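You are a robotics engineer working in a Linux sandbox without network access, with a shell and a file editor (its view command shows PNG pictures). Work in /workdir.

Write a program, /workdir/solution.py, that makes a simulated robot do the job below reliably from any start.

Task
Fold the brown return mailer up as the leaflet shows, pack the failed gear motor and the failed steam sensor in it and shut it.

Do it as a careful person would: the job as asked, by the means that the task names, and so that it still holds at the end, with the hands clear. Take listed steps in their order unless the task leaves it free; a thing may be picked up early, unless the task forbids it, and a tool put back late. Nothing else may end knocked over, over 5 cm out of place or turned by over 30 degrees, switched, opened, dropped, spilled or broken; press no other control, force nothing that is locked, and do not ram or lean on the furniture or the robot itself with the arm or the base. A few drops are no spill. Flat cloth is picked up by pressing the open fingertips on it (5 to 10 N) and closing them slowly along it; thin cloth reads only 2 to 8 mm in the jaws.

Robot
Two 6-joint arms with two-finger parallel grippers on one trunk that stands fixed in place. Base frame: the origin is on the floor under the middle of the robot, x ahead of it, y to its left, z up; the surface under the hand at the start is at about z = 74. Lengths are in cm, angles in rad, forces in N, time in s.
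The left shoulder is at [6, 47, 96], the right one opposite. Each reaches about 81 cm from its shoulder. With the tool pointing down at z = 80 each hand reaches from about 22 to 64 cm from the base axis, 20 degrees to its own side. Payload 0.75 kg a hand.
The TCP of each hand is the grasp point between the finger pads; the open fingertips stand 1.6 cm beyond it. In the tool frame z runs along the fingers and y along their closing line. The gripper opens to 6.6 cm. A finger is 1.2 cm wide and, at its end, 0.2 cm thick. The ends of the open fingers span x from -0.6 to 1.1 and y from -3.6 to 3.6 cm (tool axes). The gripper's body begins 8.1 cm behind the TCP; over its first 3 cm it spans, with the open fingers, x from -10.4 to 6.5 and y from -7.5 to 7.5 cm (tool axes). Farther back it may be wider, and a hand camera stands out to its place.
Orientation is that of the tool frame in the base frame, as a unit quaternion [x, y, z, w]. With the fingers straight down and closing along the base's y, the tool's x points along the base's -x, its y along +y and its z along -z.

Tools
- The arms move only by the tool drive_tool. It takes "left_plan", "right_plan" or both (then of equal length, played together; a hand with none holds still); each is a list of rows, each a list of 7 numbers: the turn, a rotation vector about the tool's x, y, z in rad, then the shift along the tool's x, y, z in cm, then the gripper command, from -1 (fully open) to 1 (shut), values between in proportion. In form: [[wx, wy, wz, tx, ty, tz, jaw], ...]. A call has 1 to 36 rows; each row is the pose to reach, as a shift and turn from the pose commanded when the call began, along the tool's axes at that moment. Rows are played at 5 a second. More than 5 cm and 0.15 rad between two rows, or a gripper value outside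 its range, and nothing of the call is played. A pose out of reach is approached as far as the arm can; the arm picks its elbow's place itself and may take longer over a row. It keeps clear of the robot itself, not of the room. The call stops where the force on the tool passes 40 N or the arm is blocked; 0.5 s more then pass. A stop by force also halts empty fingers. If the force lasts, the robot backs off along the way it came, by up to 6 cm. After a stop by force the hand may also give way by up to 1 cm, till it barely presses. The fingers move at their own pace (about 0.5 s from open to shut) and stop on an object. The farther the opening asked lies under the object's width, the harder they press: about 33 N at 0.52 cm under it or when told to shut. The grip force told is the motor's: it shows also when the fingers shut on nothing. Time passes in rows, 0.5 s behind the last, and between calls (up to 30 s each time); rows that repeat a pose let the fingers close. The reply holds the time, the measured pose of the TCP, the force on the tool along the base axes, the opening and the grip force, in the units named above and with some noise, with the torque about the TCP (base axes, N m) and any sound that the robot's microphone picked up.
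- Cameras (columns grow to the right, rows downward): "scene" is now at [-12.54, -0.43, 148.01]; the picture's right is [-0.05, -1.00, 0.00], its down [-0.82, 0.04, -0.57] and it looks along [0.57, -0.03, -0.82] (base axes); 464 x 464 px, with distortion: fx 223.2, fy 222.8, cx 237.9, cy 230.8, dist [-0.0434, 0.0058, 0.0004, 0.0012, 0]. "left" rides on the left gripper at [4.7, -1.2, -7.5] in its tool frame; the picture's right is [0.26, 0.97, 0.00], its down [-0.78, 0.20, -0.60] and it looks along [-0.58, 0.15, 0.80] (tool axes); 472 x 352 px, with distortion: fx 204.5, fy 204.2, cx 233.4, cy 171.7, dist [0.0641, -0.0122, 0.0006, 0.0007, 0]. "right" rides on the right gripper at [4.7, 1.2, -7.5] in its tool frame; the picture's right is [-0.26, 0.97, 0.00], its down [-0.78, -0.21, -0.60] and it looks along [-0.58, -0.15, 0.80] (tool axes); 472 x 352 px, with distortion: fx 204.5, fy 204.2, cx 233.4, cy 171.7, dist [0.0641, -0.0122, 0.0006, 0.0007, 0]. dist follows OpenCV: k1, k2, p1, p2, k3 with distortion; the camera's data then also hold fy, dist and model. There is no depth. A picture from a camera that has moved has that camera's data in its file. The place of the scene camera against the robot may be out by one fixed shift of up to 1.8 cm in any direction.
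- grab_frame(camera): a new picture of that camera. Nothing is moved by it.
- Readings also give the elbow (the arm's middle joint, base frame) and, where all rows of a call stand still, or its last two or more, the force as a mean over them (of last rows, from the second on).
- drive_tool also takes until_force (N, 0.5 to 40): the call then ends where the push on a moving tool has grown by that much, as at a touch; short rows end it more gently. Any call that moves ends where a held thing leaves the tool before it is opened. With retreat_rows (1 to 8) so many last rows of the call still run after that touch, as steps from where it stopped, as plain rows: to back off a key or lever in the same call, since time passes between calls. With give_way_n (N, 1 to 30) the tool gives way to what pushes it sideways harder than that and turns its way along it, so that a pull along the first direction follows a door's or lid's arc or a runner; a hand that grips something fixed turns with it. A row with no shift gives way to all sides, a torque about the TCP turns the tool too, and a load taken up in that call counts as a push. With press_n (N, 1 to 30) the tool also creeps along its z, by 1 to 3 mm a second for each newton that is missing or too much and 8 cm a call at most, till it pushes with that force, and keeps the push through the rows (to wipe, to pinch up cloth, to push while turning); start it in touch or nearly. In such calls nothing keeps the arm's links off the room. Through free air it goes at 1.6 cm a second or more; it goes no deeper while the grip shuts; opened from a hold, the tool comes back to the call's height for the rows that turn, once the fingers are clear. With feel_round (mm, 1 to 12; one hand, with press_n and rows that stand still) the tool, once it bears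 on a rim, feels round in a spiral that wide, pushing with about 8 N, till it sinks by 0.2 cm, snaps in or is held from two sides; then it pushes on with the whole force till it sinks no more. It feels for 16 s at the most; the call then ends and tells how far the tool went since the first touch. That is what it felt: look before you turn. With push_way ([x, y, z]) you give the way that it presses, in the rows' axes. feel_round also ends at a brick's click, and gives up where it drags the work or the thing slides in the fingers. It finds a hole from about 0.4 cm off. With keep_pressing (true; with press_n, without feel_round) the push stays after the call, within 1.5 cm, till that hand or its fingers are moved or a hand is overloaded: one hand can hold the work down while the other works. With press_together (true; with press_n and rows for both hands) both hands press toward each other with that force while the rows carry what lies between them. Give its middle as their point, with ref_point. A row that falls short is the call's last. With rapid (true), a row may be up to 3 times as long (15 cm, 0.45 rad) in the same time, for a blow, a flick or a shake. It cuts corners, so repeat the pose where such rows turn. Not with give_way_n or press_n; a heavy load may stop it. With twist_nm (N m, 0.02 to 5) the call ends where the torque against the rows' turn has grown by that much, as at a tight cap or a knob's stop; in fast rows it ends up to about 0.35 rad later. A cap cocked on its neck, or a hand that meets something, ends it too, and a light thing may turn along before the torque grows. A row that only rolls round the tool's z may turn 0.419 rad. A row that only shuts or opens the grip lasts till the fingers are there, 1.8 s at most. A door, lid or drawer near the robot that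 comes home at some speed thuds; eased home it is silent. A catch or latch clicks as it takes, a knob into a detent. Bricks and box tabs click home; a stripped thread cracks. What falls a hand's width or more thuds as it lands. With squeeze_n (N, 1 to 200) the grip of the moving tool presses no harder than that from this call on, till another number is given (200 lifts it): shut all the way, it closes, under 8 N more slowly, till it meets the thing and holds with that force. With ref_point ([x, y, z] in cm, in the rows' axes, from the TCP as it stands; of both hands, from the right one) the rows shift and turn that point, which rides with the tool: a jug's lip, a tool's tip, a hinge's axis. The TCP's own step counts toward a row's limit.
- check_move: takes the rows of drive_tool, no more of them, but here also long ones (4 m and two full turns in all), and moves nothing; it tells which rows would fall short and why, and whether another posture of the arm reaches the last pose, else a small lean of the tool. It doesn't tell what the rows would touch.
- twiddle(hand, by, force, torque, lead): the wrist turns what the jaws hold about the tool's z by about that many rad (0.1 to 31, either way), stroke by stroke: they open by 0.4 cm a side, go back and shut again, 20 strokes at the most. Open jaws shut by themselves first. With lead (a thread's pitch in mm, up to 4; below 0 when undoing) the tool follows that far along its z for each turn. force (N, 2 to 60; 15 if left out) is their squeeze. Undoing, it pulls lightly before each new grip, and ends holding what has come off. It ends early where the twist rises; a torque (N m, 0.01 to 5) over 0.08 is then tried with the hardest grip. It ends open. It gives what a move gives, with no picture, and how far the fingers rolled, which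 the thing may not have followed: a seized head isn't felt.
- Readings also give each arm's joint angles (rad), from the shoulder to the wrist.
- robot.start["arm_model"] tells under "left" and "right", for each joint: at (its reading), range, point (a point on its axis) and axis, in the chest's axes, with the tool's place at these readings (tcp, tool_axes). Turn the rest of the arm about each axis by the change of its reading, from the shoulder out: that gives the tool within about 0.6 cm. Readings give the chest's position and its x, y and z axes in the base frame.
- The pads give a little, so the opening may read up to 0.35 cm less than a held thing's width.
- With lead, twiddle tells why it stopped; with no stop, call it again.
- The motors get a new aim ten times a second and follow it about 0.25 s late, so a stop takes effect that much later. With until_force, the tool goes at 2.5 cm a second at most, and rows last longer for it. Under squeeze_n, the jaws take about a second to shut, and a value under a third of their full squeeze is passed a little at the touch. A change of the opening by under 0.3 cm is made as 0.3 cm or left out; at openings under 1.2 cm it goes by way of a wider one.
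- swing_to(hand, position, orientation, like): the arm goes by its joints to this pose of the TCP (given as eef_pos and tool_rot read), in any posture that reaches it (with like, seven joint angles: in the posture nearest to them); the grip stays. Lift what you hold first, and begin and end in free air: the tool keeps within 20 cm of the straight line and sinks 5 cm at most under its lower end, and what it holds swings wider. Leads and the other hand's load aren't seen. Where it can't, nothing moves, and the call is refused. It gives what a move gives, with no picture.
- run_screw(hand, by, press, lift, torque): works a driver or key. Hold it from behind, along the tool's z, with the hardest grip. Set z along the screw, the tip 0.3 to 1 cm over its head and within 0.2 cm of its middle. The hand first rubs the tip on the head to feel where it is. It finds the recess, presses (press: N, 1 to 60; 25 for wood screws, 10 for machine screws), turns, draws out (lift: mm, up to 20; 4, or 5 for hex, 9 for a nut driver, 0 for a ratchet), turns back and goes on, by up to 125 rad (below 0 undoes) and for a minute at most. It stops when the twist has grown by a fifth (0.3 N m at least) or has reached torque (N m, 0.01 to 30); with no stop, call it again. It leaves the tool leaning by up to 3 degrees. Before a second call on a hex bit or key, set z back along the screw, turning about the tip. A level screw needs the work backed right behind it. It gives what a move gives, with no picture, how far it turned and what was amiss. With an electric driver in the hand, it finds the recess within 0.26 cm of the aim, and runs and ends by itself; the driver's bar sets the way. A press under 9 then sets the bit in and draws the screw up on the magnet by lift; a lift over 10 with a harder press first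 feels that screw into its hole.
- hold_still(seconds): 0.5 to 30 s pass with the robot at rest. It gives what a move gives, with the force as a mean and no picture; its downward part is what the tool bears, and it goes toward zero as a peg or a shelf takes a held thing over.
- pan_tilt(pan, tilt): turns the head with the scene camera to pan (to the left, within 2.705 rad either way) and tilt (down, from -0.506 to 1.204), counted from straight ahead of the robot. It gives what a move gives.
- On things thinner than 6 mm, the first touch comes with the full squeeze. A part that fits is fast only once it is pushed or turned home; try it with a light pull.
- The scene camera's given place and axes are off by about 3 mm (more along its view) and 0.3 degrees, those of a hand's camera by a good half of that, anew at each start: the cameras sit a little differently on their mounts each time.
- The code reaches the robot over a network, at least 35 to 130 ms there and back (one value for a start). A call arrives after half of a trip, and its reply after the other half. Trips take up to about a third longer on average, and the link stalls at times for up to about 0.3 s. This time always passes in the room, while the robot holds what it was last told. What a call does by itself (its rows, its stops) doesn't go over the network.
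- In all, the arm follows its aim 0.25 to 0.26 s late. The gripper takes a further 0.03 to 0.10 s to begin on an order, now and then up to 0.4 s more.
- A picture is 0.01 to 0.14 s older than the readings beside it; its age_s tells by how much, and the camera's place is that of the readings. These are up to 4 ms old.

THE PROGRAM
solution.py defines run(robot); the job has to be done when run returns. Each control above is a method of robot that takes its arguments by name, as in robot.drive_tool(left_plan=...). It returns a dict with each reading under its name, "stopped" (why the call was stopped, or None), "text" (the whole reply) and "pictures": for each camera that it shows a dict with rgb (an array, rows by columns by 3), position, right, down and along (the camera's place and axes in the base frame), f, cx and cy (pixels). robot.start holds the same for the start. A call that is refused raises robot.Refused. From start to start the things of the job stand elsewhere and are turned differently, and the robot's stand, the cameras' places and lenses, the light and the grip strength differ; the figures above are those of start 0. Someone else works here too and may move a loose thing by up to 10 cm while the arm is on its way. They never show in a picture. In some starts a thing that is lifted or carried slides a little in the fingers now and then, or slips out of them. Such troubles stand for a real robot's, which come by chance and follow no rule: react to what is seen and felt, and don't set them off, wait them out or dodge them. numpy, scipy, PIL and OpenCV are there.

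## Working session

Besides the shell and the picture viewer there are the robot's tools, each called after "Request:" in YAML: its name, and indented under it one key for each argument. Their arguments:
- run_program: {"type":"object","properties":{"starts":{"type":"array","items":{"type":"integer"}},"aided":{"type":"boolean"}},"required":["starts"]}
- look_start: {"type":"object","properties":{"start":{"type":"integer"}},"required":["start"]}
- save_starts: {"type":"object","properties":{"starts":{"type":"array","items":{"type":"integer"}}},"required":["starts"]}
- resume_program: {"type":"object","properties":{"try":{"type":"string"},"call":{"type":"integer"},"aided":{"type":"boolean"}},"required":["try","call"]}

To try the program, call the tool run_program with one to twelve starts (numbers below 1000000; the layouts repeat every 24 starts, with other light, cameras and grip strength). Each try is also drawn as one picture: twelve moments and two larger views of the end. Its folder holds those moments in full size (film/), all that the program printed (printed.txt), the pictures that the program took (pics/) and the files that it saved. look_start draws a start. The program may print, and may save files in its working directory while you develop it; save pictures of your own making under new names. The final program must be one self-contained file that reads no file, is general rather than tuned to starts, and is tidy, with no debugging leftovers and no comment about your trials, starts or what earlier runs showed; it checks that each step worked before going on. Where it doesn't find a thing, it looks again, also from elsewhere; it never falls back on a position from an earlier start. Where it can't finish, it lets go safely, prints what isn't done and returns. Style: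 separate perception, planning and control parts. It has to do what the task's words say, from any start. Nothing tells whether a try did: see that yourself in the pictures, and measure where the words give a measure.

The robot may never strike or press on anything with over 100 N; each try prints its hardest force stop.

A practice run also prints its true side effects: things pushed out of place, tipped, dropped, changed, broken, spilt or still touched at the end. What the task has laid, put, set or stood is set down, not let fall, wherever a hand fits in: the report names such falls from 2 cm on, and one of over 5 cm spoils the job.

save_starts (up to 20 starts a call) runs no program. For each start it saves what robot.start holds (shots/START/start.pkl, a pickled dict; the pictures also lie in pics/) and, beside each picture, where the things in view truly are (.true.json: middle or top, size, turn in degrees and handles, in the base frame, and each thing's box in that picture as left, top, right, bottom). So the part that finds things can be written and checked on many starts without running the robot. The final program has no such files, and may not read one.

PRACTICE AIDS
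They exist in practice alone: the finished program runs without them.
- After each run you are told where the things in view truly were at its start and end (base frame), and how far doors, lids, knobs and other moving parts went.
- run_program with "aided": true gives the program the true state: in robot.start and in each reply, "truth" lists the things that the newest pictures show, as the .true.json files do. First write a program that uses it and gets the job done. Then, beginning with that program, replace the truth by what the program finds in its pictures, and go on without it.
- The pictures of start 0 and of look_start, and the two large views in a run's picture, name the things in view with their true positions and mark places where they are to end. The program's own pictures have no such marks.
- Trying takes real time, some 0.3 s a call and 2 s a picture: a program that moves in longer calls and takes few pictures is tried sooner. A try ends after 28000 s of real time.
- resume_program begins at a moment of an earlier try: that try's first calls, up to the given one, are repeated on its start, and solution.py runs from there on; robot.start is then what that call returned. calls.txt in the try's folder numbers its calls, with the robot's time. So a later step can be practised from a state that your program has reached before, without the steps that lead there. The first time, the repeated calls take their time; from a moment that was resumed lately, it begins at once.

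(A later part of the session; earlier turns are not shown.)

```bash
cd /workdir; ls; ls dev; cat solution.py; wc -l dev/*.py
```

```text
dev
pics
runs
shots
solution.py
start0
tmp
__pycache__
clr.py
ctl.py
dry.py
fit0.py
fit1.py
fit2.py
hx.py
ik.py
lg
lib.py
model.py
mont.py
ops.py
pre
rect.py
sn.py
srch.py
import sys; sys.path.insert(0,'/workdir/dev')
from ops import *
def run(robot):
    b=Dev(robot,23);b.mem['assume']={}
    leave_wall(b,L);release_lid(b,R_);b.pic('scene');b.show('one side')
    grip_lid(b,L,86);b.move({L:b.mem['grip'].pushing(DN*8)})
    ear(b,R_,1,65,86)
    raise_side(b,R_,-1);square_back(b,L)
    if hx.DRY:b.mem['assume'].update({'right outer':90,'right front ear':90,'right back ear':90,'front':80})
    corner(b,R_);roll(b,R_);release_lid(b,L);b.pic('scene');b.show('two sides')
   29 dev/clr.py
  292 dev/ctl.py
   62 dev/dry.py
   54 dev/fit0.py
   63 dev/fit1.py
   22 dev/fit2.py
   90 dev/hx.py
   15 dev/ik.py
  198 dev/lib.py
   45 dev/model.py
   21 dev/mont.py
  244 dev/ops.py
   18 dev/rect.py
    6 dev/sn.py
   17 dev/srch.py
 1176 total
```

```bash
cd /workdir; cat dev/ops.py
```

```text
from hx import *
import hx
def sind(a): return np.sin(np.radians(a))
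def cosd(a): return np.cos(np.radians(a))
def lift_edge(b,h,at,out,aim,pitch=88,angle=25,N=16,sq=9,step=0.23):
    """inner tip at `at` (x,y), outer finger toward `out`"""
    IN=tuple(-np.array(out));sg=np.sign(out[0]*sind(aim)+out[1]*cosd(aim))
    z0=0.32+0.95*max(0,cosd(pitch))
    def G(tilt,z=z0,w=6.6,cmd=None):
        g=S((*at,z),(aim,pitch,0,sg*tilt),w,IN);return replace(g,opening=w if cmd is None else cmd)
    def sh(t): T=b.st(h);b.show(t+f' in{T.tip(b[h],IN)} out{T.tip(b[h],out)} w{b[h].width} t{b.last["time"]}')
    for attempt in range(3):
        S=b.st(h)
        b.reach({h:[G(-2,4),G(-2,z0+0.8)]},tries=2);b.move({h:G(-2,z0+0.05)},step=0.3)
        b.press(h,DN,N,rows=6,keep_pressing=True)
        for i in range(3):
            e=step-(S.tip(b[h],IN)[2]-S.tip(b[h],out)[2])
            if abs(e)<0.03:break
            b.press(h,DN,N,path=[G(0)]+[G(-np.degrees(e/6.6))]*2,keep_pressing=True)
        b.press(h,DN,N,path=[G(0),G(0,cmd=0)],squeeze_n=sq,keep_pressing=True);sh('squeeze')
        w=b[h].width
        b.press(h,DN,N,path=[G(14*k/4,w=w,cmd=0) for k in range(5)],keep_pressing=True);sh('tilt')
        if hx.DRY or b[h].width>w-0.4:break
        let_go(b,h)
    else: raise Trouble('no lift')
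    b.press(h,DN,N,path=[G(14+(angle-14)*k/3,w=w,cmd=0) for k in range(4)],keep_pressing=True);sh('tilt')
    let_go(b,h);sh('let go')
def let_go(b,h,up=3,w=6.6):
    b[h].rebase();p=b[h].pose();z=p.R[:,2];w0=b[h].width;rise=abs(p.R[2,1])*(w-w0)/2
    b.move({h:[replace(p,opening=w).shifted(UP*(0.5+rise)),replace(p,opening=w).shifted(UP*(up+rise)-z)]},step=1.0,squeeze_n=200)
def wall_grip(S,s,th,X=10,r=4.2,beta=55,w=0,back=0):
    return S((X+back*cosd(beta),s*(4.9+(r+back*sind(beta))*cosd(th)),0.15+(r+back*sind(beta))*sind(th)),(0,beta,0,s*(th-90)),w)
def park(b,h):
    return b.st(h)((20,0,16),(20,80,0,0),6.6)
def hold(b,h,at,att,N=17,via=(4,0,8)):
    S=b.st(h);z0=0.32+0.95*cosd(att[1])*abs(cosd(att[2]))
    b.reach({h:[S(vec(*at,z0)+via,att),S((*at,z0+0.8),att)]},tries=1,within=0.3);b.move({h:S((*at,z0+0.05),att)},step=0.3)
    b.press(h,DN,N,rows=6,keep_pressing=True);b.show('hold',h)
def unhold(b,h,by=(6,0,8)):
    S=b.st(h);b[h].rebase();p=b[h].pose();b.move({h:[p.shifted(UP*1.0),p.shifted(S.way(*by))]})


def HOME(h,x=33.5,y=0,yaw=-90,side=None): return Stance(h,vec(x,y,74),turn(UP,yaw),side)
def front_wall(b,h):
    o=OTHER[h];X=2.8;OUT=(0,-1,0);att=(0,78,0,4);be=78
    lift_edge(b,h,(X,-4.35),OUT,0,angle=30,sq=10);S=b.st(h)
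    b.move({h:S((X,-11.4,3),att,6.6,OUT),o:b.st(o)((8,2.4,9),(-10,55,0,0))})
    hold(b,o,(3,2.4),(-10,55,0,0),20)
    b.reach({h:S((X,-11.2,1.0),att,6.6,OUT)},tries=1);b.move({h:S((X,-11.1,0.45),att,6.6,OUT)},step=0.4);b.show('behind',h,finger=OUT)
    b.press(h,S.way(0,1,0),3.5,rows=7);b.show('in',h,finger=OUT)
    for i in range(6):
        z=S.tip(b[h],OUT)[2]
        if z>3.9 or (hx.DRY and i>2):break
        b.press(h,S.way(0,1,0),3.5,rows=8,shift=UP*min(2.2,4.9-z));b.show('up',h,finger=OUT)
    S=b.st(h);G=lambda th,w=0,back=0,r=3.8:wall_grip(S,-1,th,X,r,be,w,back);f=S.way(0,1,0)
    b.move({h:[S((X,-6.2,4.2),(0,be,0,0),2.5,OUT).pushing(f),G(85,1.0),G(85,0)]},step=0.5);b.show('pinch',h)
    b.reach({h:G(85)},tries=0)
    unhold(b,o);b.move({o:park(b,o)});b.show('alone',h)
    S=HOME(h);b.reach({h:G(85)},tries=1);b.show('home',h);th=85
    for a in(115,130,140):
        b.move({h:[G(x).pushing(DN*5) for x in np.linspace(th,a,int(a-th)//4+1)[1:]]});th=a;b.show(f'fold {a}',h)
    b.wait(3);b.pic('scene');b.show('held',h)
    b.move({h:[G(x) for x in np.arange(138,80,-4)]});b.show('back',h)
    b.move({h:[G(82,3),G(82,3,5)]},step=1.5);b.show('free',h)
    b.move({h:S((12,0,12),(45,85,0,0),6.6)});b.pic('scene');b.show('free',h)
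def ear_grip(S,th,e,p,a,s,w=0,off=0.0,back=0):
    """rear pad (or the middle, w=0) on the back ear: a beyond its crease, s up the wall, fingers p from the ear's length"""
    up=vec(0,cosd(th),sind(th));n=vec(0,-sind(th),cosd(th));X=vec(1,0,0)
    out=cosd(e)*X+sind(e)*n;m=cosd(e)*n-sind(e)*X
    tip=vec(8,4.9,0.15)+a*out+s*up+(w/2-off)*m;z=-(cosd(p)*out+sind(p)*up);tip=tip-back*z
    z=S.way(*z);y=S.way(*-m)*(1 if S.hand==LEFT else -1);R=np.c_[np.cross(y,z),y,z]
    return Goal(S.origin+S.way(*tip)-TIP_AHEAD*z,R,w)
def back_wall(b,h,stage=0):
    o=OTHER[h];S=b.st(h)
    if stage<1:
        b.move({h:S((14,4,18),(45,85,0,0),6.6)})
        b.swing(h,wall_grip(S,1,105,6.8,4.6,38,3,12),True);b.show('swung',h)
        hold(b,o,(0.3,-0.4),(20,66,-65,0),20,via=(1,0,10));S=b.st(h)
    P=[(0,40,0,.3,4.6,6.6),(10,38,0,0,4.6,6.6),(20,34,4,-.4,4.6,6),(35,27,10,-.8,4.5,5),(50,16,18,-1,4.4,4),(65,5,32,-1.2,4.2,3)]
    G=[ear_grip(S,*p) for p in P]
    b.move({h:[ear_grip(S,60,10,38,4,5,3,back=6).shifted(UP*3),ear_grip(S,30,30,20,4,4,5,back=3).shifted(UP*4),G[0].shifted(S.way(5.5,-1,4))]})
    b.reach({h:G[0].shifted(S.way(5,-1,1))},tries=1);b.show('ready',h,finger=LO)
    b.move({h:G[0].shifted(S.way(4.8,-1,0.15))},step=0.4);b.show('down',h,finger=LO)
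    b.move({h:G[0].shifted(S.way(2,-0.3,0.1))},step=0.6);b.show('under',h,finger=LO)
    b.move({h:G[0].shifted(S.way(0,0,0.1)).pushing(S.way(-1.5,0,0))},step=0.6);b.show('under',h,finger=LO)
    for p,g in zip(P[1:],G[1:]):
        b.move({h:g.pushing(S.way(-2,-sind(p[0])*3,cosd(p[0])*3))},step=1);b.show(f'sweep {p[0]}',h,finger=(0,1,-1))
    W=lambda th,w=0,back=0:ear_grip(S,th,0,40,-1.2,4.2,w,back=back)
    b.move({h:[W(65,1.0).pushing(S.way(0,-2,1)),W(65).pushing(S.way(0,-2,1))]},step=0.5);b.show('pinch',h);b.pic('scene')
    unhold(b,o,(3,-1,3));b.move({o:park(b,o)});b.show('alone',h);th=65
    for a in(90,115,130,138):
        b.move({h:[W(x).pushing(DN*(5 if x>85 else 2)) for x in np.linspace(th,a,int(a-th)//4+1)[1:]]});th=a;b.show(f'fold {a}',h)
    b.wait(3);b.pic('scene');b.show('held',h)
    b.move({h:[W(x) for x in np.arange(136,80,-4)]});b.show('back',h)
    b.move({h:[W(82,3),W(82,3,7)]},step=1.5);b.pic('scene');b.show('free',h)
def span(S,upper,lower,Y,roll,bank=0):
    """tips at two (X,z) points of the cross-section"""
    d=vec(*lower)-vec(*upper);pitch=np.degrees(np.arctan2(d[0],-d[1]));m=(vec(*lower)+vec(*upper))/2
    return S((m[0],Y,m[1]),(0,pitch,roll,bank),np.linalg.norm(d))
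def ear_pt(sg,th,e,a,s,d):
    up=vec(0,sg*cosd(th),sind(th));n=vec(0,-sg*sind(th),cosd(th));X=vec(1,0,0)
    return vec(8,sg*4.9,0.15)+a*(cosd(e)*X+sind(e)*n)+s*up-d*(cosd(e)*n-sind(e)*X)
def grip_front(b,h,X=2.2,be=53,r=3.9):
    S=b.st(h);th=b.ang('F') if not hx.DRY else 78
    G=lambda th,w=0,back=0:wall_grip(S,-1,th,X,r,be,w,back)
    sh=S.way(0,-r*(cosd(th)-cosd(88)),0)
    b.reach({h:[G(88,3.5,10).shifted(sh),G(88,3.5,3.5).shifted(sh)]},tries=1,within=0.3);b.reach({h:G(88,3.5).shifted(sh)},tries=1,within=0.2);b.move({h:[G(88).shifted(sh)]*2});b.show('grip',h)
    S=HOME(h,35);b.move({h:b[h].goal.shifted(UP*0.6)});b.reach({h:G(88).shifted(UP*0.6)},tries=1,within=0.2);b.move({h:G(88)});b.show('home',h)
    b.mem['grip']=G(88)
def bear(b,h,N=10):
    b.press(h,DN,N,rows=6,keep_pressing=True);b.show('bear',h)
def release_front(b,h):
    b[h].rebase();b.reach({h:b[h].pose().shifted(UP*0.1)},tries=0);p=replace(b[h].pose(),opening=3.5);S=b.st(h)
    b.move({h:[p,p,p.shifted(S.way(1.5,0,5)),park(b,h)]});b.show('released',h)
def ears(b,h):
    S=b.st(h);att=(0,40,-90,0)
    for sg,th in((1,77),(-1,88)):
        G=lambda e,d=0.7,a=3.2:S(ear_pt(sg,th,e,a,2.8,d),att)
        b.move({h:[S((16,sg*7,8),att)]});b.reach({h:[G(0,1.6,6.5),G(0,1.6)]},tries=1,within=0.3);b.show('ear',h)
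        for a0,a1 in((0,90),(90,125),(125,138)):
            b.move({h:[G(e).pushing((1+e/70)*unit(G(e+1).p-G(e).p)) for e in np.linspace(a0,a1,(a1-a0)//10+1)[1:]]},step=0.7);b.show(f'ear {a1}',h)
        b.move({h:[G(120),G(100),G(80,1,3.5),G(80,4,3.5).shifted(UP*2)]},step=1.5);b.show('off',h)
    b.move({h:S((16,0,8),att)});b.pic('scene');b.show('ears',h)
def ear(b,h,sg,e0=0):
    S=b.st(h);att=(0,40,-90,0)
    th=(lambda e:88) if sg<0 else (lambda e:np.interp(e,(90,150),(77,64)))
    G=lambda e,d=0.7,a=3.2:S(ear_pt(sg,th(e),e,a,2.2,d),att)
    b.move({h:G(e0,1.6,3.2).shifted(S.way(5,0,3))});b.reach({h:G(e0,1.6)},tries=1,within=0.3);b.show('ear',h)
    for a0,a1 in((e0,120),(120,145 if sg>0 else 138)):
        b.move({h:[G(e).pushing((1+e/70)*unit(G(e+1).p-G(e).p)) for e in np.linspace(a0,a1,(a1-a0)//10+1)[1:]]},step=0.7);b.show(f'ear {a1}',h)
    b.move({h:[G(120),G(100),G(80,1,3.5),G(80,4,3.5).shifted(UP*2)]},step=1.5);b.show('off',h)
def straighten(b,h):
    S=b.st(h);att=(-22,20,-90,0);G=lambda x,y,z:S((x,y,z),att)
    b.move({h:[G(18,12,10),G(13,14.5,9.5),G(6,12.5,9)]});b.show('behind',h)
    b.move({h:G(6,3.6,9.5).pushing(S.way(0,-2,0))},step=1);b.show('pushed',h)
    b.move({h:[G(6,9.5,9.3)]},step=0.5);b.move({h:[G(13,12.5,9.5),G(18,10,10)]});b.show('straight',h)
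def raise_side(b,h):
    o=OTHER[h];S=b.st(h);Y=-1;att=(0,40,-90,0);G=lambda x,z,y=Y:S((x,y,z),att)
    b.move({h:G(23,5)});b[o].rebase();g=b.mem['grip'];b.reach({o:g.shifted(UP*3)},tries=1);b.show('lifted',o)
    b.reach({h:G(21.5,1.0)},tries=1);b.move({h:[G(21,0.6),G(19.0,0.6)]},step=0.5);b.show('under',h);b.pic('scene',h)
    b.move({h:G(18.7,1.5),o:g},step=0.5);b.show('down',h);bear(b,o)
    for x,z in((17.4,4.5),(15,7.3),(11.8,9.0),(8.3,9.3)):
        b.move({h:G(x,z)},step=1);b.show(f'up {x}',h)
def roll(b,h,first=0):
    S=b.st(h);Y=-1;f=S.way(-2,0,0)
    for u,l,bank in[((6.3,9.0),(10.3,4.3),0),((4.4,8.0),(8.5,3.1),0),((3.8,6.2),(8.5,3),0),((3.9,4.6),(8.5,3),4),((4.7,3.2),(8.5,2.8),8),((6.1,2.3),(8.5,2.2),8)][first:]:
        b.move({h:span(S,u,l,Y,-90,bank).pushing(f)},step=0.5);b.show(f'roll {u}',h,finger=(-1,0,0))
    b.pic('scene');g=span(S,(7.3,1.9),(8.5,1.9),Y,-90,8)
    b.move({h:[replace(g,opening=1.6).pushing(DN*3)]*2});b.show('near',h)
    b.move({h:[replace(g,opening=0).pushing(DN*3)]*3});b.show('click',h)
    b.move({h:[replace(g,opening=0).pushing(DN*15)]*3});b.show('down',h)
    b.move({h:[replace(g,opening=0)]*2+[replace(g,opening=3)]*3});b.show('open',h)
    b.move({h:[span(S,(6,4.5),(9.2,4),Y,-90,4),span(S,(6.3,7.2),(9.5,5.6),Y,-90),S((18,-1,12),(0,65,-90,0),3)]});b.pic('scene');b.show('free',h)
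def grip_lid(b,h,X=5.8,be=30,r=7.3,to=93):
    S=b.st(h);th=b.ang('B')
    G=lambda th,w=0,back=0:wall_grip(S,1,th,X,r,be,w,back)
    b.reach({h:[G(th,3.5,13),G(th,3.5,7.5)]},tries=1,within=0.3);b.reach({h:G(th,3.5)},tries=1,within=0.2);b.move({h:[G(th)]*2});b.show('grip',h)
    b.move({h:[G(x) for x in np.linspace(th,to,7)[1:]]});b.reach({h:G(to)},tries=1);b.show('upright',h)
    b.mem['grip']=G(to);b.mem['assume']={'back':90}
def raise_side(b,h,Y=-1):
    o=OTHER[h];S=b.st(h);att=(0,40,-90,0);G=lambda x,z,y=Y:S((x,y,z),att)
    b.move({h:G(23,5)});b[o].rebase();g=b.mem['grip'];b.reach({o:g.shifted(UP*3)},tries=1);b.show('lifted',o)
    b.reach({h:G(21.5,1.0)},tries=1);b.move({h:[G(21,0.6),G(19.0,0.6)]},step=0.5);b.show('under',h);b.pic('scene',h)
    b.move({h:G(18.7,1.5),o:g},step=0.5);b.show('down',o);bear(b,o)
    for x,z in((17.4,4.5),(15,7.3),(11.8,9.0),(8.3,9.3)):
        b.move({h:G(x,z)},step=1);b.show(f'up {x}',h)
def go(b,paths,**k):
    for i in range(3):
        if not b.move(paths,**k):return
def roll(b,h,Y=-0.8,first=0):
    S=b.st(h);f=S.way(-2,0,0)
    for u,l,bank in[((6.3,9.0),(10.3,4.3),0),((4.4,8.0),(8.5,3.2),0),((3.8,6.2),(8.5,3.2),4),((3.9,4.8),(8.5,3.3),14),((4.8,3.7),(8.5,3.3),24),((6.1,3.3),(8.5,3.3),26),((7.1,3.3),(8.5,3.3),26)][first:]:
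        go(b,{h:span(S,u,l,Y,-90,bank).pushing(f)},step=0.5);b.show(f'roll {u}',h,finger=(-1,0,0))
    g=replace(span(S,(7.5,3.3),(8.5,3.3),Y,-90,26),opening=0)
    go(b,{h:[g]*3});b.show('click',h);b.pic('scene')
    go(b,{h:[replace(g,opening=3)]*3});b.show('open',h)
def ear(b,h,sg,e0=0,th=88,to=140):
    S=b.st(h);att=(0,40,-90,0)
    G=lambda e,d=0.7,a=3.2:S(ear_pt(sg,th,e,a,2.2,d),att)
    b.move({h:G(e0,1.6,3.2).shifted(S.way(5,0,3))});b.reach({h:G(e0,1.6)},tries=1,within=0.3);b.show('ear',h)
    for a0,a1 in((e0,120),(120,to)):
        b.move({h:[G(e).pushing((1+e/70)*unit(G(e+1).p-G(e).p)) for e in np.linspace(a0,a1,(a1-a0)//10+1)[1:]]},step=0.7);b.show(f'ear {a1}',h)
    b.move({h:[G(120),G(100),G(80,1,3.5),G(80,4,3.5).shifted(UP*2)]},step=1.5);b.show('off',h)
def lid_pose(S,B,lean=0,w=0,back=0,X=5.6,be=30,up=0.9):
    th=B-lean;r=up+back*sind(be)
    return S((X+back*cosd(be),4.9+5.78*cosd(B)+r*cosd(th),0.15+5.78*sind(B)+r*sind(th)),(0,be,0,th-90),w)
def grip_lid(b,h,to=80):
    S=b.st(h);th=b.ang('B');G=lambda th,w=0,back=0:lid_pose(S,th,0,w,back)
    b.reach({h:[G(th,3.5,13),G(th,3.5,7.5)]},tries=1,within=0.3);b.reach({h:G(th,3.5)},tries=1,within=0.2);b.move({h:[G(th)]*2});b.show('grip',h)
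    b.move({h:[G(x) for x in np.linspace(th,to,4)[1:]]});b.reach({h:G(to)},tries=1);b.show('upright',h)
    b.mem['grip']=G(to)
def span3(S,U,Lw,aim):
    """upper and lower fingertip, fingers pointing along aim"""
    U,Lw=vec(*U),vec(*Lw);c=unit(Lw-U);hz=vec(-cosd(aim),sind(aim),0)
    p=np.arctan2(-(hz@c),-c[2]);z=S.way(*(hz*np.cos(p)-UP*np.sin(p)));y=S.way(*c)
    y*=np.sign(y@S.orientation(0,45,-90)[:,1]);R=np.c_[np.cross(y,z),y,z]
    return Goal(S.origin+S.way(*(U+Lw)/2)-TIP_AHEAD*z,R,np.linalg.norm(Lw-U))
def raise_side(b,h,Y=-1):
    o=OTHER[h];S=b.st(h);att=(0,40,-90,0);G=lambda x,z,y=Y:S((x,y,z),att)
    b.move({h:G(23,5)});b[o].rebase();g=b.mem['grip'];b.reach({o:g.shifted(UP*2)},tries=1);b.show('lifted',o)
    b.reach({h:G(21.5,1.0)},tries=1);b.move({h:[G(21,0.6),G(19.0,0.6)]},step=0.5);b.show('under',h)
    b.move({h:G(18.5,1.5),o:g},step=0.5);b.move({o:g.pushing(DN*7)});b.show('down',o)
    b.move({h:[G(x,z) for x,z in((17.2,4.5),(14.8,7.2),(11.8,8.8),(8.5,9.2))]},step=1);b.show(f'up',h)
def square_back(b,o):
    S=b.st(o);f=DN*8
    b.move({o:[lid_pose(S,B,l).pushing(f+S.way(0,-k,0)) for B,l,k in((84,3,1),(92,10,2),(102,20,4))]},step=0.5);b.show('at stop',o)
    t=S.tip(b[o]);S2=Stance(o,S.origin+S.way(0,t[1]-(4.9+5.78*cosd(96)+0.9*cosd(82)),0),S.axes)
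    b.move({o:lid_pose(S2,89,12).pushing(f+S.way(0,-1,0))},step=0.3);b.show('square',o)
    b.mem['assume']={'back':90,'lid':-12}
def corner(b,h):
    S=b.st(h);f=S.way(-2,0,0);fy=S.way(-1.5,2.5,0);u=(-1,0,1)
    P=[((7.0,-2.6,9.0),(10.5,-3.6,4.6),5,f),((6.6,-3.2,8.8),(9.3,-7.0,4.3),20,f),((6.3,-3.0,8.6),(7.3,-7.0,4.0),22,f),((6.2,-2.2,8.6),(7.3,-5.5,3.9),22,fy),
       ((4.8,-2.2,7.8),(7.3,-5.5,3.4),22,fy),((4.4,-2.6,6.2),(7.3,-5.5,2.8),20,fy),((4.6,-3.0,5.0),(7.3,-5.5,2.3),18,fy+DN*2),
       ((4.6,-3.2,5.0),(9.3,-5.8,2.3),8,f+DN*2),((4.5,-2.6,4.8),(9.2,-3.5,2.5),0,f+DN*2)]
    for U,Lw,a,F in P:
        go(b,{h:span3(S,U,Lw,a).pushing(F)},step=0.5);b.show(f'corner {U} {Lw} lower {S.tip(b[h],(1,-1,-1))}',h,finger=u)
def roll(b,h,Y=-1.5,first=0):
    S=b.st(h);f=S.way(-2,0,0)
    for u,l,bank in[((4.3,4.3),(8.5,3.0),6),((5.0,3.3),(8.5,3.0),13),((6.1,2.9),(8.5,2.9),16),((7.1,2.8),(8.5,2.8),16)][first:]:
        go(b,{h:span(S,u,l,Y,-90,bank).pushing(f)},step=0.5);b.show(f'roll {u}',h,finger=(-1,0,0))
    g=replace(span(S,(7.5,2.8),(8.5,2.8),Y,-90,16),opening=0)
    go(b,{h:[g]*3});b.show('click',h);b.pic('scene')
    go(b,{h:[replace(g,opening=3)]*3});b.show('open',h)
def ear(b,h,sg,e0=0,th=88,to=142):
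    S=b.st(h)
    G=lambda e,d=0.7,a=3.2:S(ear_pt(sg,th,e,a,2.2,d),(np.interp(e,(80,125),(0,18))*(sg>0),40,-90,0))
    b.move({h:G(e0,1.6,3.2).shifted(S.way(5,0,3))});b.reach({h:G(e0,1.6)},tries=1,within=0.3);b.show('ear',h)
    for a0,a1 in((e0,120),(120,to)):
        b.move({h:[G(e).pushing((1+e/70)*unit(G(e+1).p-G(e).p)) for e in np.linspace(a0,a1,(a1-a0)//10+1)[1:]]},step=0.7);b.show(f'ear {a1}',h)
    b.move({h:[G(120),G(100),G(80,1,3.5),G(80,4,3.5).shifted(UP*2)]},step=1.5);b.show('off',h)
def release_lid(b,h):
    b[h].rebase();p=replace(b[h].pose(),opening=2.5);S=b.st(h)
    b.move({h:[p,p,p.shifted(-8*p.R[:,2]),park(b,h)]});b.show('released',h)
def roll(b,h,Y=-1.5,first=0):
    S=b.st(h);f=S.way(-2,0,0)
    for u,l,bank in[((4.3,4.3),(8.5,3.0),6),((5.0,3.3),(8.5,3.0),13),((6.2,2.9),(8.5,2.9),16)][first:]:
        go(b,{h:span(S,u,l,Y,-90,bank).pushing(f)},step=0.5);b.show(f'roll {u}',h,finger=(-1,0,0))
    g=b[h].goal
    b.press(h,DN,10,rows=5,keep_pressing=True);b.show('bear',h)
    b.press(h,DN,10,path=[g]+[replace(g,opening=w) for w in(1.9,1.5,1.2,0,0,0)],keep_pressing=True);b.show('click',h)
    leave_wall(b,h)
def leave_wall(b,h):
    b[h].rebase();p=replace(b[h].pose(),opening=2.5);S=b.st(h)
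    go(b,{h:[p,p]});b.show('open',h);b.move({h:[p.shifted(UP*5),park(b,h)]});b.show('free',h)
```

```bash
cd /workdir; cat dev/ctl.py; cat dev/model.py; cat dev/hx.py
```

```text
from dataclasses import dataclass, field, replace

import numpy as np
from scipy.spatial.transform import Rotation

LEFT, RIGHT = "left", "right"
SIDE = {LEFT: -1, RIGHT: 1}
OTHER = {LEFT: RIGHT, RIGHT: LEFT}
FULL_OPENING = 6.6
TIP_AHEAD = 1.6
UP = np.array([0.0, 0.0, 1.0])


class Trouble(Exception):
    """A step cannot be carried out."""


def vec(*values):
    return np.array(values, float)


def unit(v):
    return np.asarray(v, float) / np.linalg.norm(v)


def turn(axis, degrees):
    return Rotation.from_rotvec(unit(axis) * np.radians(degrees)).as_matrix()


def rotvec(matrix):
    return Rotation.from_matrix(matrix).as_rotvec()


def from_rotvec(v):
    angle = np.linalg.norm(v)
    if angle < 1e-12:
        return np.eye(3)
    x, y, z = v / angle
    k = np.array([[0, -z, y], [z, 0, -x], [-y, x, 0]])
    return np.eye(3) + np.sin(angle) * k + (1 - np.cos(angle)) * k @ k


@dataclass
class Goal:
    """A pose of the TCP in the base frame, the opening of the jaws, and the force that the tool exerts there."""
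    p: np.ndarray
    R: np.ndarray
    opening: float
    force: np.ndarray = field(default_factory=lambda: np.zeros(3))

    def shifted(self, by):
        return replace(self, p=self.p + by)

    def pushing(self, force):
        return replace(self, force=force)


class Kinematics:
    """The six moving joints of one arm."""
    JOINTS = [0, 1, 3, 4, 5, 6]

    def __init__(self, model, chest):
        self.home = np.array(model["at"])[self.JOINTS]
        self.range = np.array(model["range"])[self.JOINTS]
        self.points = np.array(model["point"])[self.JOINTS] + chest
        self.axes = np.array([unit(model["axis"][j]) for j in self.JOINTS])
        self.tcp = np.array(model["tcp"]) + chest
        self.tool = Rotation.from_matrix(np.array(model["tool_axes"]).T).as_matrix()

    def chain(self, q):
        """The pose of the TCP and its Jacobian."""
        R, t, points, axes = np.eye(3), np.zeros(3), [], []
        for point, axis, angle in zip(self.points, self.axes, q - self.home):
            points.append(R @ point + t)
            axes.append(R @ axis)
            R = R @ from_rotvec(axis * angle)
            t = points[-1] - R @ point
        p = R @ self.tcp + t
        return p, R @ self.tool, np.vstack([np.cross(axes, p - points).T, np.transpose(axes)])

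    def solve(self, p, R, q):
        """Joint angles near q for a pose, and by how much they miss it."""
        weight = vec(1, 1, 1, 20, 20, 20)
        for _ in range(60):
            p0, R0, J = self.chain(q)
            miss = weight * np.r_[p - p0, rotvec(R @ R0.T)]
            if np.linalg.norm(miss) < 0.01:
                break
            J = weight[:, None] * J
            step = np.linalg.solve(J.T @ J + 0.5 * np.eye(6), J.T @ miss)
            q = np.clip(q + step * min(1, 0.3 / np.abs(step).max()), *self.range.T)
        return q, np.linalg.norm(miss)

    def posture(self, goal, flipped):
        """Joint angles for a pose, with the elbow up and the wrist bent the usual way or flipped."""
        heading = np.arctan2(*(goal.p - self.points[0])[1::-1])
        for twist in (0, -1.5, 1.5):
            for roll in (0, -2, 2):
                q, miss = self.solve(goal.p, goal.R, vec(heading, 0.5, 1.5, twist, -1 if flipped else 1, roll))
                if miss < 0.1 and (q[4] < 0) == flipped:
                    return q
        raise Trouble(f"no posture of the arm reaches {goal.p.round(1)}")

    def displacement(self, q, change):
        """The rigid motion (turn, shift) of the tool when the joints change."""
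        (p0, R0, _), (p1, R1, _) = self.chain(q), self.chain(q + change)
        D = R1 @ R0.T
        return D, p1 - D @ p0


class Arm:
    """One arm: its readings, its calibration, and what it was last told."""
    FRICTION_LAG = vec(1.5, 11, 7.5, 2, 4, 1) * 1e-3
    STIFFNESS = vec(60, 240, 210, 30, 100, 15) * 100

    def __init__(self, name, start):
        self.name = name
        self.kin = Kinematics(start["arm_model"][name], np.round(start["chest position"], 1))
        self.offset = np.zeros(6)
        self.mount = np.zeros(6)
        self.read(start)
        self.opening = self.width
        self.lag = np.zeros(6)
        self.rebase()

    def read(self, reply):
        self.q = np.array(reply[self.name + "_joint angles"])[Kinematics.JOINTS]
        self.read_p = np.array(reply[self.name + "_eef_pos"])
        self.read_R = Rotation.from_quat(reply[self.name + "_tool_rot"]).as_matrix()
        self.width = reply[self.name + "_gripper_width"]
        self.force = np.array(reply[self.name + "_force"])

    def pose(self):
        """Where the tool truly is."""
        D, t = self.kin.displacement(self.q, self.offset)
        return Goal(D @ self.read_p + t, D @ self.read_R, self.opening)

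    def rebase(self):
        """Take the present pose as the commanded one; any load on the tool stays."""
        D, t = self.kin.displacement(self.q, self.lag)
        self.command = (D @ self.read_p + t, D @ self.read_R)
        self.goal = self.pose()
        self.goal_q = self.q + self.offset

    def command_for(self, goal):
        """The pose to command so that the tool truly comes to rest at the goal."""
        q, miss = self.kin.solve(goal.p, goal.R, self.goal_q)
        if miss > 0.5:
            raise Trouble(f"the {self.name} hand cannot reach {goal.p.round(1)}")
        self.lag = np.clip(self.lag + 3 * (q - self.goal_q), -self.FRICTION_LAG, self.FRICTION_LAG)
        self.goal, self.goal_q = goal, q
        give = self.kin.chain(q)[2][:3].T @ goal.force / self.STIFFNESS
        D, t = self.kin.displacement(q, self.lag + give - self.offset)
        return D @ goal.p + t, D @ goal.R


def jaw_command(opening):
    return float(np.clip(1 - 2 * opening / FULL_OPENING, -1, 1))


def between(a, b, share):
    return Goal(a.p + (b.p - a.p) * share, a.R @ from_rotvec(rotvec(a.R.T @ b.R) * share),
                a.opening + (b.opening - a.opening) * share, a.force + (b.force - a.force) * share)


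class Hands:
    """Moves the two tools through true poses."""

    def __init__(self, robot):
        self.robot = robot
        self.arms = {name: Arm(name, robot.start) for name in SIDE}

    def __getitem__(self, name):
        return self.arms[name]

    def call(self, tool, **arguments):
        reply = getattr(self.robot, tool)(**arguments)
        for arm in self.arms.values():
            if arm.name + "_eef_pos" in reply:
                arm.read(reply)
            if reply.get("stopped") or any(key.startswith(arm.name + " hand out of reach") for key in reply):
                arm.lag = np.zeros(6)
                arm.rebase()
        return reply

    def move(self, paths, step=3.0, **options):
        """Plays lists of goals, one list a hand. Returns why it was stopped, or None."""
        paths = {name: [path] if isinstance(path, Goal) else path for name, path in paths.items()}
        rows = {name: [] for name in paths}
        for i in range(max(map(len, paths.values()))):
            legs = {name: (self[name].goal, path[min(i, len(path) - 1)]) for name, path in paths.items()}
            count = int(max(max(np.linalg.norm(b.p - a.p) / step, np.linalg.norm(rotvec(a.R.T @ b.R)) / 0.12)
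                            for a, b in legs.values())) + 1
            for name, (a, b) in legs.items():
                goals = [between(a, b, k / count) for k in range(1, count + 1)]
                rows[name] += [(*self[name].command_for(goal), goal.opening) for goal in goals]
        for first in range(0, len(rows[name]), 36):
            plans = {}
            for name in paths:
                arm, part = self[name], rows[name][first:first + 36]
                p0, R0 = arm.command
                plans[name + "_plan"] = [[*map(float, rotvec(R0.T @ R)), *map(float, R0.T @ (p - p0)),
                                          jaw_command(opening)] for p, R, opening in part]
                arm.command, arm.opening = part[-1][:2], part[-1][2]
            stopped = self.call("drive_tool", **plans, **options)["stopped"]
            if stopped:
                return stopped
        return None

    def reach(self, paths, step=3.0, within=0.12, tries=3, **options):
        """Like move, but corrects until the tools are measured to be at the last goals."""
        paths = {name: [path] if isinstance(path, Goal) else path for name, path in paths.items()}
        for _ in range(1 + tries):
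            for name in paths:
                self[name].rebase()
            stopped = self.move(paths, step, **options)
            paths = {name: path[-1:] for name, path in paths.items() if self.miss(name, path[-1]) > within}
            if stopped or not paths:
                break
        return stopped

    def miss(self, name, goal):
        pose = self[name].pose()
        return max(np.linalg.norm(pose.p - goal.p), 4 * np.linalg.norm(rotvec(pose.R.T @ goal.R)))

    def press(self, name, way, newtons, rows=8, shift=(0, 0, 0), path=None, **options):
        """Pushes along a direction with a force, and meanwhile shifts or moves as a path does from its start."""
        arm = self[name]
        here, q = arm.pose(), arm.q
        path = path or [here.shifted(np.asarray(shift) * k / rows) for k in range(rows + 1)]
        plan = [[*map(float, rotvec(here.R.T @ goal.R @ path[0].R.T @ here.R)),
                 *map(float, here.R.T @ (goal.p - path[0].p)), jaw_command(goal.opening)] for goal in path[1:]]
        arm.opening = path[-1].opening
        reply = self.call("drive_tool", **{name + "_plan": plan}, push_way=list(map(float, here.R.T @ unit(way))),
                          press_n=newtons, **options)
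        arm.lag = np.clip(arm.lag + 3 * (arm.q - q), -arm.FRICTION_LAG, arm.FRICTION_LAG)
        arm.rebase()
        return reply["stopped"]

    def swing(self, name, goal, flipped):
        """Goes to a pose by the joints, with the wrist bent the usual way or flipped."""
        arm = self[name]
        q = arm.kin.posture(goal, flipped)
        p, R, _ = arm.kin.chain(q)
        D, t = arm.kin.displacement(q, -arm.offset)
        reply = self.call("swing_to", hand=name, position=list(map(float, D @ goal.p + t)),
                          orientation=list(map(float, Rotation.from_matrix(D @ goal.R).as_quat())),
                          like=list(map(float, np.insert(q - arm.offset, 2, 0))))
        arm.lag = np.zeros(6)
        arm.rebase()
        return reply["stopped"]

    def wait(self, seconds):
        self.call("hold_still", seconds=seconds)


def attitude(aim, pitch, roll, bank):
    """Tool axes: aim from +X towards +Y, pitch below level, roll about the fingers, bank about the aim."""
    return turn(UP, aim) @ turn([1, 0, 0], bank) @ turn([0, 1, 0], 90 + pitch) @ turn(UP, roll)


class Stance:
    """Poses of one hand in the frame of the box. With side -1, X is mirrored.

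    The attitude is always given as seen by the hand: aim 0 points across to the other arm's side,
    aim 90 points from the front of the box to its back.
    """

    def __init__(self, hand, origin, axes, side=None):
        self.hand, self.origin, self.axes = hand, origin, axes
        self.mirror = vec(SIDE[hand] if side is None else side, 1, 1)

    def way(self, *v):
        return self.axes @ (self.mirror * v)

    def orientation(self, aim, pitch, roll=0, bank=0):
        if self.hand == RIGHT:
            aim, roll, bank = 180 - aim, -roll, -bank
        return self.axes @ attitude(aim, pitch, roll, bank)

    def tip_offset(self, R, opening, finger):
        """From the TCP to the fingertip that lies farthest along `finger` (None: between the tips)."""
        sign = 0 if finger is None else np.sign(R[:, 1] @ self.way(*finger))
        return R @ vec(0, sign * opening / 2, TIP_AHEAD)

    def __call__(self, tip, pose, opening=0.0, finger=None):
        R = self.orientation(*pose)
        return Goal(self.origin + self.way(*tip) - self.tip_offset(R, opening, finger), R, opening)

    def tip(self, arm, finger=None):
        pose = arm.pose()
        return self.mirror * (self.axes.T @ (pose.p + self.tip_offset(pose.R, arm.width, finger) - self.origin))
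from ctl import *

MID = 0.15


def both_sides(half):
    return [(-x, y) for x, y in half[::-1]] + half


def build_panels():
    """Each panel of the flat blank: its parent, a point on its crease, the crease's direction, its outline."""
    panels = {
        "floor": (None, None, None, both_sides([(8.33, -4.9), (8.33, 4.9)])),
        "front": ("floor", (0, -4.9), (-1, 0), both_sides([(8, -4.9), (8, -10.7)])),
        "back": ("floor", (0, 4.9), (1, 0), both_sides([(8, 4.9), (8, 10.68)])),
        "lid": ("back", (0, 10.68), (1, 0), both_sides([(7.2, 10.68), (7.2, 20.18)])),
        "flap": ("lid", (0, 20.18), (1, 0), both_sides([(6.6, 20.18), (6.6, 23.4), (6.2, 24.5), (5, 25.3)])),
    }
    ear = [(8, 5.4), (12.4, 5.4), (12.4, 8.9), (10, 10.3), (8, 10.5)]
    wing = [(7.2, 11), (8.3, 11.25), (9.2, 11.8), (10, 12.5), (11, 13.7), (11.85, 15), (11.85, 17.9), (7.2, 19.5)]
    for hand, side in SIDE.items():
        for name, parent, outline in [
                ("front ear", "front", [(x, -y) for x, y in ear]),
                ("back ear", "back", ear),
                ("wing", "lid", wing),
                ("outer", "floor", [(8.33, -5), (14.14, -5), (14.14, 5), (8.33, 5)]),
                ("top", hand + " outer", [(14.14, -4.65), (14.81, -4.65), (14.81, 4.65), (14.14, 4.65)]),
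                ("inner", hand + " top", [(14.81, -4.6), (20.35, -4.35), (20.35, 4.35), (14.81, 4.6)])]:
            outline = [(side * x, y) for x, y in outline]
            panels[f"{hand} {name}"] = (parent, (outline[0][0], 0), (0, -side), outline)
    return panels


PANELS = build_panels()


def panel_frames(angles):
    """The motion (turn, shift) that takes each panel from the flat blank to its place at these crease angles."""
    frames = {"floor": (np.eye(3), np.zeros(3))}
    for name, (parent, point, direction, _) in PANELS.items():
        if parent:
            R0, t0 = frames[parent]
            R = R0 @ from_rotvec(vec(*direction, 0) * np.radians(angles.get(name, 0)))
            frames[name] = (R, t0 + (R0 - R) @ vec(*point, MID))
    return frames
"""dev harness"""
import sys,os,pickle,glob,copy,builtins,traceback
from ctl import *
import lib
from lib import SH,hand_pts,HAND_BODY0
np.set_printoptions(precision=2,suppress=True,linewidth=200)
_log=open('log.txt','a',buffering=1) if 'runs' in os.getcwd() else None
def print(*a,**k): builtins.print(*a,**k,file=_log)
DRY=False;WATCH=os.environ.get('W');DN=-UP;L,R_=LEFT,RIGHT;LO=(0,0,-1)
CAL={23:([-0.49,-0.26,0.02,1.84,0.11,-1.76],[1.12,0.14,-0.24,-1.98,-0.79,-1.09]),1:([-0.7,-0.71,0.7,3.23,-1.63,-0.77],[2.19,0.47,-0.5,-6.13,-0.12,-0.72]),2:([0.1,-0.3,0.16,1.01,-0.7,2.62],[-0.01,-0.01,0.36,1.49,-1.8,-1.11])}
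def key(r): return (round(r['time'],2),tuple(r['left_eef_pos']),tuple(r['right_eef_pos']))
def find_snap(start,k):
    best=None
    for f in sorted(glob.glob(f'/workdir/tmp/snaps/{start}_*.pkl'),key=os.path.getmtime):
        t=float(f.split('_')[-1][:-4])
        if abs(t-k[0])>1.5: continue
        for kk,v in pickle.load(open(f,'rb')).items():
            d=abs(kk[0]-k[0])*0.3+np.linalg.norm(np.r_[kk[1],kk[2]]-np.r_[k[1],k[2]])
            if best is None or d<=best[0]: best=(d,v,kk)
    print('snap',k,best[2],best[1][1])
    return best[1]
class Dev(Hands):
    def __init__(s,robot,start=23):
        s.robot=robot;s.last=robot.start;s.snaps={};s.th={};s.n=0;s.depth=0;s.shots=[];s.mem={}
        f=f'/workdir/tmp/snaps/{start}_{robot.start["time"]:.2f}.pkl';s.start=start
        if robot.start['time']>0:
            s.arms,s.n,s.th,s.mem=find_snap(start,key(robot.start))
            for a in s.arms.values(): a.read(robot.start)
        else:
            super().__init__(robot)
            if start in CAL:
                for h,o in zip((LEFT,RIGHT),CAL[start]): s[h].offset=np.radians(o);s[h].rebase()
        s.note(robot.start)
    def snap(s):
        if DRY or s.depth: return
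        f=f'/workdir/tmp/snaps/{s.start}_{s.last["time"]:.2f}.pkl';d=pickle.load(open(f,'rb')) if os.path.exists(f) else {}
        d[key(s.last)]=(s.arms,s.n,s.th,s.mem);pickle.dump(d,open(f,'wb'))
    def note(s,r):
        s.fresh={}
        for t in r.get('truth') or []: s.fresh[t['name']]=s.th[t['name']]=t
    def call(s,tool,**k):
        r=super().call(tool,**k);s.n+=1;s.note(r)
        if 'left_eef_pos' in r:s.last=r
        ex=[l for l in r['text'].split('\n') if l and not l.startswith(('time','left_','right_','chest','head pan','left joints','right joints','taken','stops so far'))]
        if ex:print('  !!',s.n,ex)
        return r
    def _wrap(name):
        def f(s,*a,**k):
            s.snap()
            if DRY and WATCH and not s.depth and name in('move','reach'):s.watch(a[0])
            s.depth+=1
            try:r=getattr(Hands,name)(s,*a,**k)
            finally:s.depth-=1
            s.snap();return r
        return f
    move,reach,press,wait,swing=map(_wrap,('move','reach','press','wait','swing'))
    def angles(s):
        o={}
        for k in SH:
            n='brown return mailer '+k
            if n in s.th: o[k.replace('wall ','').replace(' wall','').replace('lid wing','wing').replace('tuck ','')]=s.th[n]['now']
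        return {**o,**s.mem.get('assume',{})}
    def watch(s,paths,lim=0.3):
        import clr
        A=s.angles()
        for h,p in paths.items():
            S=s.st(h);cur=s[h].goal;worst={}
            for i,g in enumerate([p] if isinstance(p,Goal) else p):
                n=int(np.linalg.norm(g.p-cur.p)/1.5)+1
                for k in range(1,n+1):
                    x=between(cur,g,k/n)
                    for d,nm in clr.gap(x,S,A,('floor',))[:5]+[(clr.hh(x,s[OTHER[h]].goal)-2.5,'HAND'),(clr.plat(x)-1.5,'PLAT'),(clr.low(x)-0.5,'TABLE')]:
                        if d<worst.get(nm,(lim,))[0]:worst[nm]=(d,i+k/n)
                cur=g
            if worst:builtins.print(f'   watch {s.n+1} {h}:',' '.join(f'{nm}:{d:.1f}@{u:.1f}' for nm,(d,u) in worst.items()))
    def pic(s,*cs):
        for c in cs or ('scene',):
            r=s.call('grab_frame',camera=c);s.snap()
    def box(s):
        m=s.th['brown return mailer'];return vec(*m['centre'][:2],74),turn(UP,m['yaw'])
    def st(s,h,side=None): return Stance(h,*s.box(),side)
    def ang(s,k):
        n='brown return mailer '+{v:a for a,v in SH.items()}[k]
        return s.th[n]['now'] if n in s.th else np.nan
    def show(s,tag='',hands=(),keys=None,finger=None):
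        m=s.th['brown return mailer'];o=f"[{s.n}] {tag} {m['centre']} {m['yaw']} t{m['tilt']} "
        o+=' '.join(f"{v}={s.th['brown return mailer '+k]['now']:.0f}"+('' if 'brown return mailer '+k in s.fresh else '?') for k,v in SH.items() if 'brown return mailer '+k in s.th and (v in keys.split() if keys else abs(s.th['brown return mailer '+k]['now'])>1))
        for h in ([hands] if isinstance(hands,str) else hands):
            S=s.st(h);o+=f" | {h[0]} tip{S.tip(s[h],finger)} F{(S.mirror*(S.axes.T@s[h].force)).round(0)} w{s[h].width}"
        print(o)
```

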